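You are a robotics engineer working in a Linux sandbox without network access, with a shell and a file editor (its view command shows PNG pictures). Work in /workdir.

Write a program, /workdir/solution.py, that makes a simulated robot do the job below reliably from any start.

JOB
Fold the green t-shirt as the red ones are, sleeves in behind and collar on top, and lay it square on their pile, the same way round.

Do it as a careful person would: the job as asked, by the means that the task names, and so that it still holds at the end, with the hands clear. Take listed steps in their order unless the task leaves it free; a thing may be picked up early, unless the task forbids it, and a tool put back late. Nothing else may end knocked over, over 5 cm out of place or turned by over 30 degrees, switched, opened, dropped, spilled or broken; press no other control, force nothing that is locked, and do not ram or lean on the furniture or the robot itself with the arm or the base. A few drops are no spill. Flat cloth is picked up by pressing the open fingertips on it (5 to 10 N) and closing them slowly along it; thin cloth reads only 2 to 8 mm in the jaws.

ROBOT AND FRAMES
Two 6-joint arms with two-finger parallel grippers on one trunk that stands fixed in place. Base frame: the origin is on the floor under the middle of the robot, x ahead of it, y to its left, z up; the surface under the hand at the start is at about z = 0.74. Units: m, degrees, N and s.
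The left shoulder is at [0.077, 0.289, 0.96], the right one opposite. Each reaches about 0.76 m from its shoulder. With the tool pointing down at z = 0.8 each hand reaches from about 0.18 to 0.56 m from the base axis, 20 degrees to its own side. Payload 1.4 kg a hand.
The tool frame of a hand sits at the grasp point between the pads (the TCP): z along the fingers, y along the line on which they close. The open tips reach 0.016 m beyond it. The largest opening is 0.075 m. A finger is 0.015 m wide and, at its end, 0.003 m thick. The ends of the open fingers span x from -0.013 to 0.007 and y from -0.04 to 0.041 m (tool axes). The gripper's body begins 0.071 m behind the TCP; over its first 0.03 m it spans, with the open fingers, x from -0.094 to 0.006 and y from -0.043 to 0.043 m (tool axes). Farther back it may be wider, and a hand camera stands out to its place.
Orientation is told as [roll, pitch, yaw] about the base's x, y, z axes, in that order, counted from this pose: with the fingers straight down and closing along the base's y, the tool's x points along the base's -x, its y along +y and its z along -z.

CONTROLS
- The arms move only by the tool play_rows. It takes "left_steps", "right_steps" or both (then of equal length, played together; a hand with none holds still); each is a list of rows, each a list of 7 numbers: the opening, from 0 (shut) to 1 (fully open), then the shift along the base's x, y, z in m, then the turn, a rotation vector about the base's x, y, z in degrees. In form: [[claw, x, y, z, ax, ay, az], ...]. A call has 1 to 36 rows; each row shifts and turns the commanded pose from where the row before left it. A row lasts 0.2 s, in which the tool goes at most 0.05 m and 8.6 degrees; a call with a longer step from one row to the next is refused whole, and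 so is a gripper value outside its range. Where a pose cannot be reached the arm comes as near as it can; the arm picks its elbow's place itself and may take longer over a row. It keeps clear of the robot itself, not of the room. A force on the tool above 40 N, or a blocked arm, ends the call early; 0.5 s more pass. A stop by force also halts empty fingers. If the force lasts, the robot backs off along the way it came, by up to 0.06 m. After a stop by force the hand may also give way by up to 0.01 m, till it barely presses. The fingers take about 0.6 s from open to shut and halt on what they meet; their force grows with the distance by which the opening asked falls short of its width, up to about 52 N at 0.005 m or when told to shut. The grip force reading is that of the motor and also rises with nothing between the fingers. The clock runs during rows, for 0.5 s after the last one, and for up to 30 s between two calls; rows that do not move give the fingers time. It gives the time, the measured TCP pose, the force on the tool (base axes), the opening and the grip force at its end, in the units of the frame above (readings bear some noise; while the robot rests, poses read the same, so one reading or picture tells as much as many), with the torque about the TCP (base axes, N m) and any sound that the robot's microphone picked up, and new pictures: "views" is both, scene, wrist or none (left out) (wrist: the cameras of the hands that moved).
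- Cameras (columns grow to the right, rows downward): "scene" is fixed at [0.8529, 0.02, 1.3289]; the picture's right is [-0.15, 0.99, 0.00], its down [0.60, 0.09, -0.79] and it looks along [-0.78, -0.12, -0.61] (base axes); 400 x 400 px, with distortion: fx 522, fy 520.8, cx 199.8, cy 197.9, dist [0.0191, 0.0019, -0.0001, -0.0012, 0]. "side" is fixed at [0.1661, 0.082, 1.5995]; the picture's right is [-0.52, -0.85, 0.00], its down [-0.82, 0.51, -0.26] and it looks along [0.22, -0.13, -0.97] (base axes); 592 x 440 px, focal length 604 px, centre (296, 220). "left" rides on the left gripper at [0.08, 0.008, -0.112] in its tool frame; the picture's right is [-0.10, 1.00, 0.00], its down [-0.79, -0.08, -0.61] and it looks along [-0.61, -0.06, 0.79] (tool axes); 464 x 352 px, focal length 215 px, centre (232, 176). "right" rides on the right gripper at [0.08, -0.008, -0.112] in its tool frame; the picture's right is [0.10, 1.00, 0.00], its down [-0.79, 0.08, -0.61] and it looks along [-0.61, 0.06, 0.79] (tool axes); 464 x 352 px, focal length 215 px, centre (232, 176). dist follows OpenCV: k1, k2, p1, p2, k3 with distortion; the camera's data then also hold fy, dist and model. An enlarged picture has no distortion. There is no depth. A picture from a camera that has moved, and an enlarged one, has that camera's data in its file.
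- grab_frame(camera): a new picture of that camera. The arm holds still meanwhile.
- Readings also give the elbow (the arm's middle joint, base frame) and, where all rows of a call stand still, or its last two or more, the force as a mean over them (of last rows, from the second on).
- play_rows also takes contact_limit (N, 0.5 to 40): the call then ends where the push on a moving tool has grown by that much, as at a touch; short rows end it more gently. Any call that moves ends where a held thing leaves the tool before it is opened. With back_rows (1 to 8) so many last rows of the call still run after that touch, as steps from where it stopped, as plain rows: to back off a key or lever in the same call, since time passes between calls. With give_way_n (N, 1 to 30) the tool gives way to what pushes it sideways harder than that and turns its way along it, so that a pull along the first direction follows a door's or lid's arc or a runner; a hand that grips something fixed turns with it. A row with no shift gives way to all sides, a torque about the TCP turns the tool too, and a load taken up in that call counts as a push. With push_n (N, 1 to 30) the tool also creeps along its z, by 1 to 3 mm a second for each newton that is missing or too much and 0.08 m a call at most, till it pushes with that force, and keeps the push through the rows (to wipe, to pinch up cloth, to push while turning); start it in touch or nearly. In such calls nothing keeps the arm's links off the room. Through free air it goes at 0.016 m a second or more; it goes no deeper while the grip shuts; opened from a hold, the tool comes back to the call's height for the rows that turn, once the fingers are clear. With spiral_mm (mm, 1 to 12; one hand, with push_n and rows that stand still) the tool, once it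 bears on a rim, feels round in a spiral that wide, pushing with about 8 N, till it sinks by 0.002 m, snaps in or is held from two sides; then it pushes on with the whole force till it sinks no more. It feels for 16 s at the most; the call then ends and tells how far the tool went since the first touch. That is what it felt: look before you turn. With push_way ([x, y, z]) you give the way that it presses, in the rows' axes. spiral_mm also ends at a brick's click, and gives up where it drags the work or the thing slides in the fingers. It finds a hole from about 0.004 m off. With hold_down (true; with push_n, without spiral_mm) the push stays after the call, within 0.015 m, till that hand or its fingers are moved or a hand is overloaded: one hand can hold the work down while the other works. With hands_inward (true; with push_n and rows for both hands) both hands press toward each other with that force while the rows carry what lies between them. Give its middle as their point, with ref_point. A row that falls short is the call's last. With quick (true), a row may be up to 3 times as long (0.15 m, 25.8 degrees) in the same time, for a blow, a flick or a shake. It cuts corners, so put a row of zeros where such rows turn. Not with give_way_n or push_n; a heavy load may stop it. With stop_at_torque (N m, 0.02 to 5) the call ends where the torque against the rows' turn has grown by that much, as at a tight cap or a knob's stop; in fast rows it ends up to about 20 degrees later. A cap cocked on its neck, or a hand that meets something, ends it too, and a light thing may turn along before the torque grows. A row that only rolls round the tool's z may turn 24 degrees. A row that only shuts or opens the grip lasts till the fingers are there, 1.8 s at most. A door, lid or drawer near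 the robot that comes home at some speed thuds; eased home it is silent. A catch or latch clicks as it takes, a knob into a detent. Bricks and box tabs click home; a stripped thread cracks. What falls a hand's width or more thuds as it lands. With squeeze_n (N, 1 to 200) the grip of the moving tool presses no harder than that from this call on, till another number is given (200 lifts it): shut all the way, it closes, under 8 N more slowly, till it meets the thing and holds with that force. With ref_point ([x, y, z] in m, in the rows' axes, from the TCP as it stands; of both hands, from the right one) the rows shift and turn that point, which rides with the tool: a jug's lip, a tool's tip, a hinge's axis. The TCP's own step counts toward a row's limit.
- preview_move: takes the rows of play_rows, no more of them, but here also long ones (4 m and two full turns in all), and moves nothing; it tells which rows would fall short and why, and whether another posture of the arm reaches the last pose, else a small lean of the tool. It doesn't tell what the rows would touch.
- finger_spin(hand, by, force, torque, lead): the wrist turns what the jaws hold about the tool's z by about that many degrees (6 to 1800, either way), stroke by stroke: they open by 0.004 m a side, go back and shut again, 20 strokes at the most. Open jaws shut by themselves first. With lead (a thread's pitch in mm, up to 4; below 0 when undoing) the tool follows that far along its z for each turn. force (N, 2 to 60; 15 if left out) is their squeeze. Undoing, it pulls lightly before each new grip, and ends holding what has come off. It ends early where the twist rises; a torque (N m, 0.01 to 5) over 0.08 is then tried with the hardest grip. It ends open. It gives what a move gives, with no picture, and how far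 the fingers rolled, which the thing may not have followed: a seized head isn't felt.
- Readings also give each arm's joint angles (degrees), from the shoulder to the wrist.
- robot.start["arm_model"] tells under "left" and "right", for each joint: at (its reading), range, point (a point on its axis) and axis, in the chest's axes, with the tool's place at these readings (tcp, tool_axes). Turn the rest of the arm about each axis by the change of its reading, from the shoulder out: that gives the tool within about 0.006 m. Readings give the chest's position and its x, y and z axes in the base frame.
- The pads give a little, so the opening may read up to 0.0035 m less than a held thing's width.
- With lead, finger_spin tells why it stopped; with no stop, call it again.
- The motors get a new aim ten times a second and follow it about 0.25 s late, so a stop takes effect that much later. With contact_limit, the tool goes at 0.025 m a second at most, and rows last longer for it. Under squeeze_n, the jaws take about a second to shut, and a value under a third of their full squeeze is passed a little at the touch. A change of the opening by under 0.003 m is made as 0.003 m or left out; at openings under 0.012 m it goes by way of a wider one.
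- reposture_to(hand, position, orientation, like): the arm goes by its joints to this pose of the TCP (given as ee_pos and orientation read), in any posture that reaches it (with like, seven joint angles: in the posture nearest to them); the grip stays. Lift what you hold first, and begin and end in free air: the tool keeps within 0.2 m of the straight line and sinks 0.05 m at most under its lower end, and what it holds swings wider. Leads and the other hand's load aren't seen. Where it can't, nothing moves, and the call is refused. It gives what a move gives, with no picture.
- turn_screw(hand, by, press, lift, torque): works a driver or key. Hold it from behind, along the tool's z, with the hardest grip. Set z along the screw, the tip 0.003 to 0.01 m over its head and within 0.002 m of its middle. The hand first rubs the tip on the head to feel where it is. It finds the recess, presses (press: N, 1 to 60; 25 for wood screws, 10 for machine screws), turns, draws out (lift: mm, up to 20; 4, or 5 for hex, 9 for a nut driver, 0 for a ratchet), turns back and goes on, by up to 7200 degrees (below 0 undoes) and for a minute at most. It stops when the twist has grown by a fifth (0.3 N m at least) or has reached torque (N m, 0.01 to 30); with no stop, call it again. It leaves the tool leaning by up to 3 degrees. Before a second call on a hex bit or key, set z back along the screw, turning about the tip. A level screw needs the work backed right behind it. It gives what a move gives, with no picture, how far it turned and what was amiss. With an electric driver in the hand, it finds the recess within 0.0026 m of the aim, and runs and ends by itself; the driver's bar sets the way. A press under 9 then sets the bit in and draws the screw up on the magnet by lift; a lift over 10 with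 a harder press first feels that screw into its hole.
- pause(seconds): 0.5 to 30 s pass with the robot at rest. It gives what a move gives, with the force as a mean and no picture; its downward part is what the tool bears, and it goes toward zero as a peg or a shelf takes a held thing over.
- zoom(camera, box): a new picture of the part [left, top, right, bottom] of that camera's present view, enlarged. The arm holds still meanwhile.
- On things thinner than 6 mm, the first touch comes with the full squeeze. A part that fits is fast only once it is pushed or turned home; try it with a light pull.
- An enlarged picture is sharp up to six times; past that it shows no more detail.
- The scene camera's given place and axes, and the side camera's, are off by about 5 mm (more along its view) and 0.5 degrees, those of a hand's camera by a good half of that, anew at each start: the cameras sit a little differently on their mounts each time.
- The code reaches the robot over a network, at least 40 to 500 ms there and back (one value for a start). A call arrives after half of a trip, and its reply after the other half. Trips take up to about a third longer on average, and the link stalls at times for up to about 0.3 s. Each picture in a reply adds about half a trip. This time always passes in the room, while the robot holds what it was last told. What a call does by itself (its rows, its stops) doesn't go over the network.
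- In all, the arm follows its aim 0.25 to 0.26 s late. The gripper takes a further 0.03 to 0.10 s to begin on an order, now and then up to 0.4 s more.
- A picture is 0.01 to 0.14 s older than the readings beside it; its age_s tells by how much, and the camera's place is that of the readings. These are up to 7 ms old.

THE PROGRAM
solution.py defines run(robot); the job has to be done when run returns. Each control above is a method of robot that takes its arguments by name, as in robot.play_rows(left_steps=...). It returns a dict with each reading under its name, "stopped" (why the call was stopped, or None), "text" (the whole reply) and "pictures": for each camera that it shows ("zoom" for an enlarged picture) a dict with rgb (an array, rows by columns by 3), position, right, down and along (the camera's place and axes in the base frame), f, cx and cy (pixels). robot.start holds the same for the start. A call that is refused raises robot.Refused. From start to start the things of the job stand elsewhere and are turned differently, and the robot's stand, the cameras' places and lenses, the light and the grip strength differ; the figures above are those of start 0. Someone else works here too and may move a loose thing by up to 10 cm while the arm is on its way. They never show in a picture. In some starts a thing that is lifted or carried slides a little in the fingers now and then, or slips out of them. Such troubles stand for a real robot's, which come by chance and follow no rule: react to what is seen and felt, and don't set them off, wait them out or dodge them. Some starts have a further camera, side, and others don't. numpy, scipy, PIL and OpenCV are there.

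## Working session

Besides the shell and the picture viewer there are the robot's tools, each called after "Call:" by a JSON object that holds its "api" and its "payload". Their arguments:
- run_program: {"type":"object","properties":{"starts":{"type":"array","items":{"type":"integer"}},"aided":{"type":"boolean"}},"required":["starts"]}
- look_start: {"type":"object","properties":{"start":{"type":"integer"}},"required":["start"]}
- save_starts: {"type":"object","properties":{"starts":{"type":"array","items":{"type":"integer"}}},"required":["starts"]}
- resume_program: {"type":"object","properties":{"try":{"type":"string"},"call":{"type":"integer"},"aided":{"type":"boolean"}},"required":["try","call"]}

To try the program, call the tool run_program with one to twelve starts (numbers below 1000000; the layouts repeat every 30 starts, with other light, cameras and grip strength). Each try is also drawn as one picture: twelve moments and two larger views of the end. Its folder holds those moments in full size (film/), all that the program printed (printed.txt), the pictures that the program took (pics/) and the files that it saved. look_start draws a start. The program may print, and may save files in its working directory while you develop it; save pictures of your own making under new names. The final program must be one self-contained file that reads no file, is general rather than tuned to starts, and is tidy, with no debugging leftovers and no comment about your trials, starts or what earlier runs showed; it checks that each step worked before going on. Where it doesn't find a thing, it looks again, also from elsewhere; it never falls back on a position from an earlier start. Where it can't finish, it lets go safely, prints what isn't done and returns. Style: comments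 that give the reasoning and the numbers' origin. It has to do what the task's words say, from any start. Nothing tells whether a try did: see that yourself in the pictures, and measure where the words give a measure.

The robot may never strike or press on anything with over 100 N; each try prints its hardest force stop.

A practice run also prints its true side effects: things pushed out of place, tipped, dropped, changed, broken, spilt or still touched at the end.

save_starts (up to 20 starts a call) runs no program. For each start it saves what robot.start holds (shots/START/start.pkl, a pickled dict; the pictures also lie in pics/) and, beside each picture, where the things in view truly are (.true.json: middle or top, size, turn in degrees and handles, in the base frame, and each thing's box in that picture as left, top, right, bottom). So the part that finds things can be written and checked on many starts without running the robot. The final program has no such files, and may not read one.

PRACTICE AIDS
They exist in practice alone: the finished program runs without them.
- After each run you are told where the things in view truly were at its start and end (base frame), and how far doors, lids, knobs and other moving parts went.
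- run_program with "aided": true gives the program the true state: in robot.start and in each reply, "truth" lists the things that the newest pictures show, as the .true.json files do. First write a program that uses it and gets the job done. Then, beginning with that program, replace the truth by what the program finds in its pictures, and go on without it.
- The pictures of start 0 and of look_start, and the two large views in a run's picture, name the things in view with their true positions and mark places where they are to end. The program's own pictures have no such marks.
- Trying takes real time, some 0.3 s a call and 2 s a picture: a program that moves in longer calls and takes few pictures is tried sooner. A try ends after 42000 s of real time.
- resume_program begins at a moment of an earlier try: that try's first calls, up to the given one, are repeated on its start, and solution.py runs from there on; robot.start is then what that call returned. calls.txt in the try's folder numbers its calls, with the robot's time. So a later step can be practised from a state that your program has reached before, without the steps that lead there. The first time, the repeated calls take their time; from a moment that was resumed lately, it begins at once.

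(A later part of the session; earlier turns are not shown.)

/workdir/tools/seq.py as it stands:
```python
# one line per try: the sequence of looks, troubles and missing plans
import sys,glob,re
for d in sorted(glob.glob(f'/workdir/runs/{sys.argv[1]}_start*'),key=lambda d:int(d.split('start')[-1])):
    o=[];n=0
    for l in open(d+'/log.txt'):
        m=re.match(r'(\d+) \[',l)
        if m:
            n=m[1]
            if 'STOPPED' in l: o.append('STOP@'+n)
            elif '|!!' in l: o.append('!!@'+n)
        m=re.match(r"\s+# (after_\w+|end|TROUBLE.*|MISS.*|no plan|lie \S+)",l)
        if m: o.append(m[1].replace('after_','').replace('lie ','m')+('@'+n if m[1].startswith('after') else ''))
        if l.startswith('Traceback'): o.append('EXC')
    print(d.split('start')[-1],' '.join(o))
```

Call:
{"api": "run_program", "payload": {"starts": [62,83,87,68,74,66,79,86,82,67,77,75], "aided": true}}

```text
start 62: the program ran to its end; ended at 296 s after 262 calls; force stops 0; side effects: none; picture: runs/023_start62/film.png
truly, at the start (base frame, m): green t-shirt middle [0.469, -0.303, 0.767], its own corners (two of the hem, then the upper outer ends) [[0.451, -0.218, 0.742], [0.456, -0.26, 0.742], [0.525, -0.348, 0.741], [0.413, -0.246, 0.751]], the middle of its top edge [0.454, -0.211, 0.743], 24% lying open
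truly, at the end (base frame, m): green t-shirt middle [0.388, -0.142, 0.748], its own corners (two of the hem, then the upper outer ends) [[0.321, -0.008, 0.741], [0.392, 0.085, 0.742], [0.599, -0.163, 0.746], [0.442, -0.226, 0.751]], the middle of its top edge [0.469, -0.2, 0.746], 52% lying open
Not done: the green shirt isn't folded and on the pile.

start 83: the program ran to its end; ended at 308 s after 252 calls; force stops 0; side effects: none; picture: runs/023_start83/film.png
truly, at the start (base frame, m): green t-shirt middle [0.468, -0.33, 0.767], its own corners (two of the hem, then the upper outer ends) [[0.46, -0.244, 0.742], [0.46, -0.286, 0.742], [0.518, -0.381, 0.741], [0.419, -0.267, 0.751]], the middle of its top edge [0.464, -0.237, 0.743], 24% lying open
truly, at the end (base frame, m): green t-shirt middle [0.345, -0.084, 0.748], its own corners (two of the hem, then the upper outer ends) [[0.27, -0.251, 0.762], [0.416, -0.136, 0.75], [0.244, 0.143, 0.747], [0.536, -0.199, 0.748]], the middle of its top edge [0.44, 0.043, 0.742], 57% lying open
Not done: the green shirt isn't folded and on the pile.

start 87: the program ran to its end; ended at 344 s after 272 calls; force stops 0; side effects: none; picture: runs/023_start87/film.png
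truly, at the start (base frame, m): green t-shirt middle [0.492, -0.352, 0.767], its own corners (two of the hem, then the upper outer ends) [[0.497, -0.265, 0.742], [0.491, -0.307, 0.742], [0.534, -0.409, 0.741], [0.452, -0.282, 0.751]], the middle of its top edge [0.502, -0.259, 0.743], 24% lying open
truly, at the end (base frame, m): green t-shirt middle [0.35, -0.06, 0.748], its own corners (two of the hem, then the upper outer ends) [[0.315, -0.314, 0.742], [0.485, -0.185, 0.747], [0.438, 0.119, 0.748], [0.462, -0.08, 0.742]], the middle of its top edge [0.312, 0.124, 0.743], 59% lying open
Not done: the green shirt isn't folded and on the pile.

start 68: the program ran to its end; ended at 235 s after 212 calls; force stops 0; side effects: none; picture: runs/023_start68/film.png
truly, at the start (base frame, m): green t-shirt middle [0.362, -0.208, 0.767], its own corners (two of the hem, then the upper outer ends) [[0.366, -0.121, 0.742], [0.36, -0.162, 0.742], [0.405, -0.265, 0.741], [0.322, -0.138, 0.751]], the middle of its top edge [0.371, -0.114, 0.743], 24% lying open; folded red t-shirt middle [0.41, -0.681, 0.771], turned -89.0 degrees; folded red t-shirt middle [0.42, -0.677, 0.75], turned -91.0 degrees
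truly, at the end (base frame, m): green t-shirt middle [0.386, -0.676, 0.792], its own corners (two of the hem, then the upper outer ends) [[0.515, -0.647, 0.791], [0.505, -0.71, 0.793], [0.375, -0.607, 0.79], [0.385, -0.733, 0.795]], the middle of its top edge [0.479, -0.696, 0.787], 27% lying open; folded red t-shirt middle [0.41, -0.681, 0.771], turned -89.0 degrees; folded red t-shirt middle [0.42, -0.677, 0.75], turned -91.0 degrees

start 74: the program ran to its end; ended at 256 s after 230 calls; force stops 0; side effects: none; picture: runs/023_start74/film.png
truly, at the start (base frame, m): green t-shirt middle [0.501, -0.298, 0.767], its own corners (two of the hem, then the upper outer ends) [[0.523, -0.213, 0.742], [0.508, -0.253, 0.742], [0.53, -0.363, 0.741], [0.476, -0.221, 0.751]], the middle of its top edge [0.53, -0.208, 0.743], 24% lying open; folded red t-shirt middle [0.46, -0.681, 0.771], turned -89.0 degrees; folded red t-shirt middle [0.47, -0.677, 0.75], turned -91.0 degrees
truly, at the end (base frame, m): green t-shirt middle [0.431, -0.683, 0.793], its own corners (two of the hem, then the upper outer ends) [[0.56, -0.666, 0.79], [0.547, -0.71, 0.793], [0.406, -0.652, 0.79], [0.432, -0.741, 0.795]], the middle of its top edge [0.517, -0.684, 0.788], 28% lying open

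start 66: the program ran to its end; ended at 369 s after 273 calls; force stops 0; side effects: none; picture: runs/023_start66/film.png
truly, at the start (base frame, m): green t-shirt middle [0.385, -0.218, 0.767], its own corners (two of the hem, then the upper outer ends) [[0.381, -0.131, 0.742], [0.379, -0.173, 0.742], [0.432, -0.272, 0.741], [0.339, -0.152, 0.751]], the middle of its top edge [0.386, -0.124, 0.743], 24% lying open; folded red t-shirt middle [0.36, -0.681, 0.771], turned -89.0 degrees; folded red t-shirt middle [0.37, -0.677, 0.75], turned -91.0 degrees
truly, at the end (base frame, m): green t-shirt middle [0.352, -0.076, 0.748], its own corners (two of the hem, then the upper outer ends) [[0.491, 0.029, 0.742], [0.334, 0.169, 0.742], [0.512, -0.041, 0.753], [0.32, -0.23, 0.741]], the middle of its top edge [0.354, -0.237, 0.742], 55% lying open
Not done: the green shirt isn't folded and on the pile.

start 79: the program ran to its end; ended at 301 s after 232 calls; force stops 0; side effects: none; picture: runs/023_start79/film.png
truly, at the start (base frame, m): green t-shirt middle [0.402, -0.167, 0.767], its own corners (two of the hem, then the upper outer ends) [[0.367, -0.087, 0.742], [0.38, -0.127, 0.742], [0.465, -0.2, 0.741], [0.335, -0.122, 0.751]], the middle of its top edge [0.369, -0.079, 0.743], 24% lying open; folded red t-shirt middle [0.36, -0.631, 0.771], turned -89.0 degrees; folded red t-shirt middle [0.37, -0.627, 0.75], turned -91.0 degrees
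truly, at the end (base frame, m): green t-shirt middle [0.426, -0.024, 0.744], its own corners (two of the hem, then the upper outer ends) [[0.555, 0.202, 0.745], [0.268, 0.158, 0.759], [0.199, -0.176, 0.743], [0.678, -0.063, 0.743]], the middle of its top edge [0.458, -0.203, 0.742], 92% lying open
Not done: the green shirt isn't folded and on the pile.

start 86: the program ran to its end; ended at 261 s after 225 calls; force stops 0; side effects: none; picture: runs/023_start86/film.png
truly, at the start (base frame, m): green t-shirt middle [0.386, -0.125, 0.767], its own corners (two of the hem, then the upper outer ends) [[0.402, -0.039, 0.742], [0.391, -0.08, 0.742], [0.421, -0.188, 0.741], [0.356, -0.051, 0.751]], the middle of its top edge [0.408, -0.034, 0.743], 24% lying open; folded red t-shirt middle [0.36, -0.531, 0.771], turned -89.0 degrees; folded red t-shirt middle [0.37, -0.527, 0.75], turned -91.0 degrees
truly, at the end (base frame, m): green t-shirt middle [0.347, -0.528, 0.793], its own corners (two of the hem, then the upper outer ends) [[0.473, -0.508, 0.792], [0.461, -0.59, 0.8], [0.302, -0.549, 0.79], [0.345, -0.588, 0.796]], the middle of its top edge [0.434, -0.543, 0.787], 28% lying open

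start 82: the program ran to its end; ended at 245 s after 224 calls; force stops 0; side effects: none; picture: runs/023_start82/film.png
truly, at the start (base frame, m): green t-shirt middle [0.368, -0.036, 0.767], its own corners (two of the hem, then the upper outer ends) [[0.398, 0.045, 0.742], [0.38, 0.007, 0.742], [0.391, -0.104, 0.741], [0.351, 0.042, 0.751]], the middle of its top edge [0.405, 0.05, 0.743], 24% lying open; folded red t-shirt middle [0.36, -0.481, 0.771], turned -89.0 degrees; folded red t-shirt middle [0.37, -0.477, 0.75], turned -91.0 degrees
truly, at the end (base frame, m): green t-shirt middle [0.438, -0.002, 0.746], its own corners (two of the hem, then the upper outer ends) [[0.58, 0.209, 0.746], [0.289, 0.192, 0.76], [0.245, -0.167, 0.747], [0.67, -0.028, 0.744]], the middle of its top edge [0.474, -0.171, 0.746], 86% lying open; folded red t-shirt middle [0.36, -0.481, 0.771], turned -89.0 degrees; folded red t-shirt middle [0.37, -0.477, 0.75], turned -91.0 degrees
Not done: the green shirt isn't folded and on the pile.

start 67: the program ran to its end; ended at 351 s after 289 calls; force stops 0; side effects: none; picture: runs/023_start67/film.png
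truly, at the start (base frame, m): green t-shirt middle [0.397, -0.072, 0.767], its own corners (two of the hem, then the upper outer ends) [[0.41, 0.014, 0.742], [0.399, -0.027, 0.742], [0.433, -0.133, 0.741], [0.364, 0.002, 0.751]], the middle of its top edge [0.416, 0.02, 0.743], 24% lying open; folded red t-shirt middle [0.41, -0.531, 0.771], turned -89.0 degrees; folded red t-shirt middle [0.42, -0.527, 0.75], turned -91.0 degrees
truly, at the end (base frame, m): green t-shirt middle [0.374, -0.041, 0.746], its own corners (two of the hem, then the upper outer ends) [[0.517, 0.169, 0.742], [0.274, 0.181, 0.753], [0.269, -0.146, 0.748], [0.545, -0.139, 0.741]], the middle of its top edge [0.323, -0.23, 0.742], 80% lying open; folded red t-shirt middle [0.41, -0.531, 0.771], turned -89.0 degrees; folded red t-shirt middle [0.42, -0.527, 0.75], turned -91.0 degrees
Not done: the green shirt isn't folded and on the pile.

start 77: the program ran to its end; ended at 251 s after 228 calls; force stops 0; side effects: none; picture: runs/023_start77/film.png
truly, at the start (base frame, m): green t-shirt middle [0.52, -0.099, 0.767], its own corners (two of the hem, then the upper outer ends) [[0.509, -0.013, 0.742], [0.511, -0.055, 0.742], [0.572, -0.149, 0.741], [0.469, -0.037, 0.751]], the middle of its top edge [0.514, -0.006, 0.743], 24% lying open; folded red t-shirt middle [0.46, -0.581, 0.771], turned -89.0 degrees; folded red t-shirt middle [0.47, -0.577, 0.75], turned -91.0 degrees
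truly, at the end (base frame, m): green t-shirt middle [0.437, -0.585, 0.794], its own corners (two of the hem, then the upper outer ends) [[0.563, -0.574, 0.79], [0.564, -0.627, 0.793], [0.416, -0.599, 0.795], [0.419, -0.638, 0.8]], the middle of its top edge [0.526, -0.601, 0.787], 27% lying open; folded red t-shirt middle [0.46, -0.581, 0.771], turned -89.0 degrees; folded red t-shirt middle [0.47, -0.577, 0.75], turned -91.0 degrees

start 75: the program ran to its end; ended at 317 s after 255 calls; force stops 0; side effects: none; picture: runs/023_start75/film.png
truly, at the start (base frame, m): green t-shirt middle [0.388, 0.024, 0.767], its own corners (two of the hem, then the upper outer ends) [[0.356, 0.106, 0.742], [0.368, 0.065, 0.742], [0.45, -0.011, 0.741], [0.323, 0.072, 0.751]], the middle of its top edge [0.359, 0.114, 0.743], 24% lying open; folded red t-shirt middle [0.41, -0.431, 0.771], turned -89.0 degrees; folded red t-shirt middle [0.42, -0.427, 0.75], turned -91.0 degrees
truly, at the end (base frame, m): green t-shirt middle [0.321, 0.048, 0.75], its own corners (two of the hem, then the upper outer ends) [[0.311, -0.2, 0.767], [0.318, -0.05, 0.741], [0.396, 0.21, 0.748], [0.503, -0.005, 0.745]], the middle of its top edge [0.361, 0.216, 0.742], 46% lying open; folded red t-shirt middle [0.41, -0.431, 0.771], turned -89.0 degrees; folded red t-shirt middle [0.42, -0.427, 0.75], turned -91.0 degrees
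Not done: the green shirt isn't folded and on the pile.
```

```bash
cd /workdir; python3 tools/seq.py 023 | sed "s/MISS the cloth isn't where it was seen/MISSpos/g; s/MISS the fingers missed the cloth/MISSfing/g" | cut -c1-520; for s in 62 83 87 68 74 66 79 86 82 67 77 75; do echo "== $s $(grep -c '# moving' runs/023_start$s/log.txt) moving; last $(grep -o '^[0-9]* \[[0-9.]*|[0-9]*' runs/023_start$s/log.txt | tail -1)"; grep -E '# (lies|nudge|fault)' runs/023_start$s/log.txt | sed 's/np.float64//g; s/   # //' | cut -c1-170; done
```

```text
62 start@93 m0.27 spread@120 m0.73 hem@138 m0.81 side@153 m1.06 over@176 m0.83 strip@193 no plan half@210 pile@228 nudge@241 m0.37
66 start@88 m0.27 spread@120 m0.4 hem@135 m0.5 spread@167 m0.45 side@187 m0.83 over@202 m0.89 strip@219 half@236 pile@251 m0.36
67 start@88 m0.27 spread@114 m0.62 hem@129 m1.32 side@145 m1.1 over@161 m0.88 strip@178 m0.44 side@195 m0.93 over@211 m0.87 strip@228 m0.44 side@245 m0.83 over@261 m0.81 strip@278 m0.46
68 start@88 m0.28 spread@114 m0.56 hem@129 m1.34 side@144 m1.34 over@160 m0.89 strip@177 half@194 pile@212
74 start@93 m0.28 spread@120 m0.66 hem@136 m1.27 side@156 m1.25 over@172 m0.89 strip@189 half@206 pile@221 nudge@230
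75 start@88 m0.27 spread@115 m0.64 hem@130 m1.34 side@145 m0.94 over@161 m0.83 strip@178 half@195 pile@213 nudge@225 m0.37 MISSfing nudge@233 m0.37
77 start@88 m0.28 spread@114 m0.53 hem@130 m1.27 side@145 m1.37 over@161 m0.76 strip@178 half@195 pile@216 nudge@228
79 start@88 m0.3 spread@115 m0.48 side@131 m0.84 side@146 m0.97 over@161 m0.88 strip@178 m0.44 spread@205 m0.88 hem@221 m1.43
82 start@88 m0.29 spread@115 m0.44 side@130 m0.72 no plan no plan spread@157 m0.77 side@172 m0.67 no plan no plan spread@199 m0.89 no plan hem@214 m1.17
83 start@92 m0.27 spread@119 m0.59 hem@134 m1.09 MISSpos hem@144 m1.07 side@158 m0.95 over@173 m0.91 strip@190 half@207 pile@222 nudge@231 m0.37
86 start@89 m0.31 spread@120 m0.67 hem@143 m0.97 side@159 m1.1 over@175 m0.8 strip@192 half@209 pile@225
87 start@92 m0.28 spread@119 m0.7 hem@135 m1.0 side@151 m1.13 side@166 m1.27 over@182 m0.85 strip@200 half@217 pile@238 nudge@250 m0.4
== 62 7 moving; last 262 [295.6|4869
lies [ 0.018 -0.031] -16.9 [0.209 0.171] askew 0.065 out 0.005 fill 0.98 chest [-0.06  -0.025] creases 0.1
fault isn't square on the pile
nudge [-0.093  0.066] [-0.045 -0.   ] expect [-0.012 -0.017] -6.6
lies [-0.001 -0.016] -2.9 [0.221 0.177] askew 0.022 out 0.003 fill 1.02 chest [-0.065 -0.021] creases 0.1
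fault isn't square on the pile
== 83 0 moving; last 252 [307.6|4824
lies [ 0.008 -0.029] -15.0 [0.215 0.164] askew 0.059 out 0.005 fill 0.97 chest [-0.062 -0.023] creases 0.0
fault isn't of the pile's size
nudge [-0.096  0.062] [-0.037 -0.004] expect [-0.017 -0.019] -6.3
lies [-0.009 -0.015] -8.0 [0.226 0.167] askew 0.032 out 0.01 fill 1.02 chest [-0.068 -0.023] creases 0.0
fault isn't square on the pile
== 87 4 moving; last 272 [343.7|4954
lies [ 0.008 -0.022] -14.4 [0.221 0.179] askew 0.052 out 0.01 fill 1.0 chest [-0.065 -0.01 ] creases 1.3
fault isn't square on the pile
nudge [-0.099  0.07 ] [-0.037 -0.008] expect [-0.014 -0.015] -4.7
lies [-0.006 -0.012] -6.2 [0.235 0.18 ] askew 0.026 out 0.009 fill 1.02 chest [-0.076 -0.01 ] creases 2.5
fault isn't square on the pile
== 68 0 moving; last 212 [0.0|4020
lies [0.001 0.002] -1.5 [0.216 0.177] askew 0.005 out 0.004 fill 1.02 chest [-0.053 -0.024] creases 0.0
fault None
== 74 2 moving; last 230 [0.0|4156
lies [ 0.007 -0.012] -7.2 [0.211 0.178] askew 0.025 out 0.006 fill 1.02 chest [-0.055 -0.021] creases 0.0
fault isn't square on the pile
nudge [-0.093  0.069] [-0.02  -0.004] expect [-0.007 -0.007] -2.1
lies [-0.003 -0.005] -1.6 [0.217 0.177] askew 0.008 out 0.004 fill 1.01 chest [-0.058 -0.022] creases 0.0
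fault None
== 66 0 moving; last 273 [368.7|5266
lies [-0.002  0.004] 0.6 [0.202 0.179] askew 0.005 out 0.004 fill 1.01 chest [-0.04  -0.022] creases 0.0
fault isn't of the pile's size
== 79 0 moving; last 232 [300.8|4559
== 86 6 moving; last 225 [0.0|4004
lies [0.009 0.006] -1.5 [0.214 0.177] askew 0.012 out 0.003 fill 1.03 chest [-0.057 -0.018] creases 0.8
fault None
== 82 0 moving; last 224 [244.7|4569
== 67 1 moving; last 289 [350.8|4998
== 77 0 moving; last 228 [0.0|4196
lies [ 0.006 -0.008] -4.6 [0.214 0.17 ] askew 0.017 out 0.006 fill 1.03 chest [-0.054 -0.029] creases 1.1
fault isn't square on the pile
nudge [-0.095  0.065] [-0.012 -0.004] expect [-0.002 -0.006] -1.2
lies [ 0.001 -0.005] -2.4 [0.22  0.172] askew 0.01 out 0.004 fill 1.02 chest [-0.055 -0.025] creases 0.0
fault None
== 75 0 moving; last 255 [316.9|4907
lies [ 0.001 -0.002] -3.7 [0.222 0.169] askew 0.009 out 0.005 fill 1.03 chest [-0.072 -0.02 ] creases 2.4
fault has its collar out of place
nudge [-0.099  0.064] [-0.008 -0.004] expect [-0.004 -0.001] -1.2
lies [-0.002 -0.001] -2.0 [0.224 0.171] askew 0.005 out 0.004 fill 1.01 chest [-0.074 -0.017] creases 2.5
fault has its collar out of place
lies [-0.  0.] -2.1 [0.222 0.17 ] askew 0.004 out 0.006 fill 1.02 chest [-0.072 -0.018] creases 0.6
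fault has its collar out of place
```

```bash
cd /workdir; ls runs | tail -14; wc -l src/*.py
```

```text
021_start56
022_start32
023_start62
023_start66
023_start67
023_start68
023_start74
023_start75
023_start77
023_start79
023_start82
023_start83
023_start86
023_start87
   165 src/a_arm.py
   246 src/b_cal.py
   230 src/c_rig.py
   172 src/d_see.py
    97 src/d_shirt.py
   301 src/e_work.py
   595 src/f_job.py
  1806 total
```

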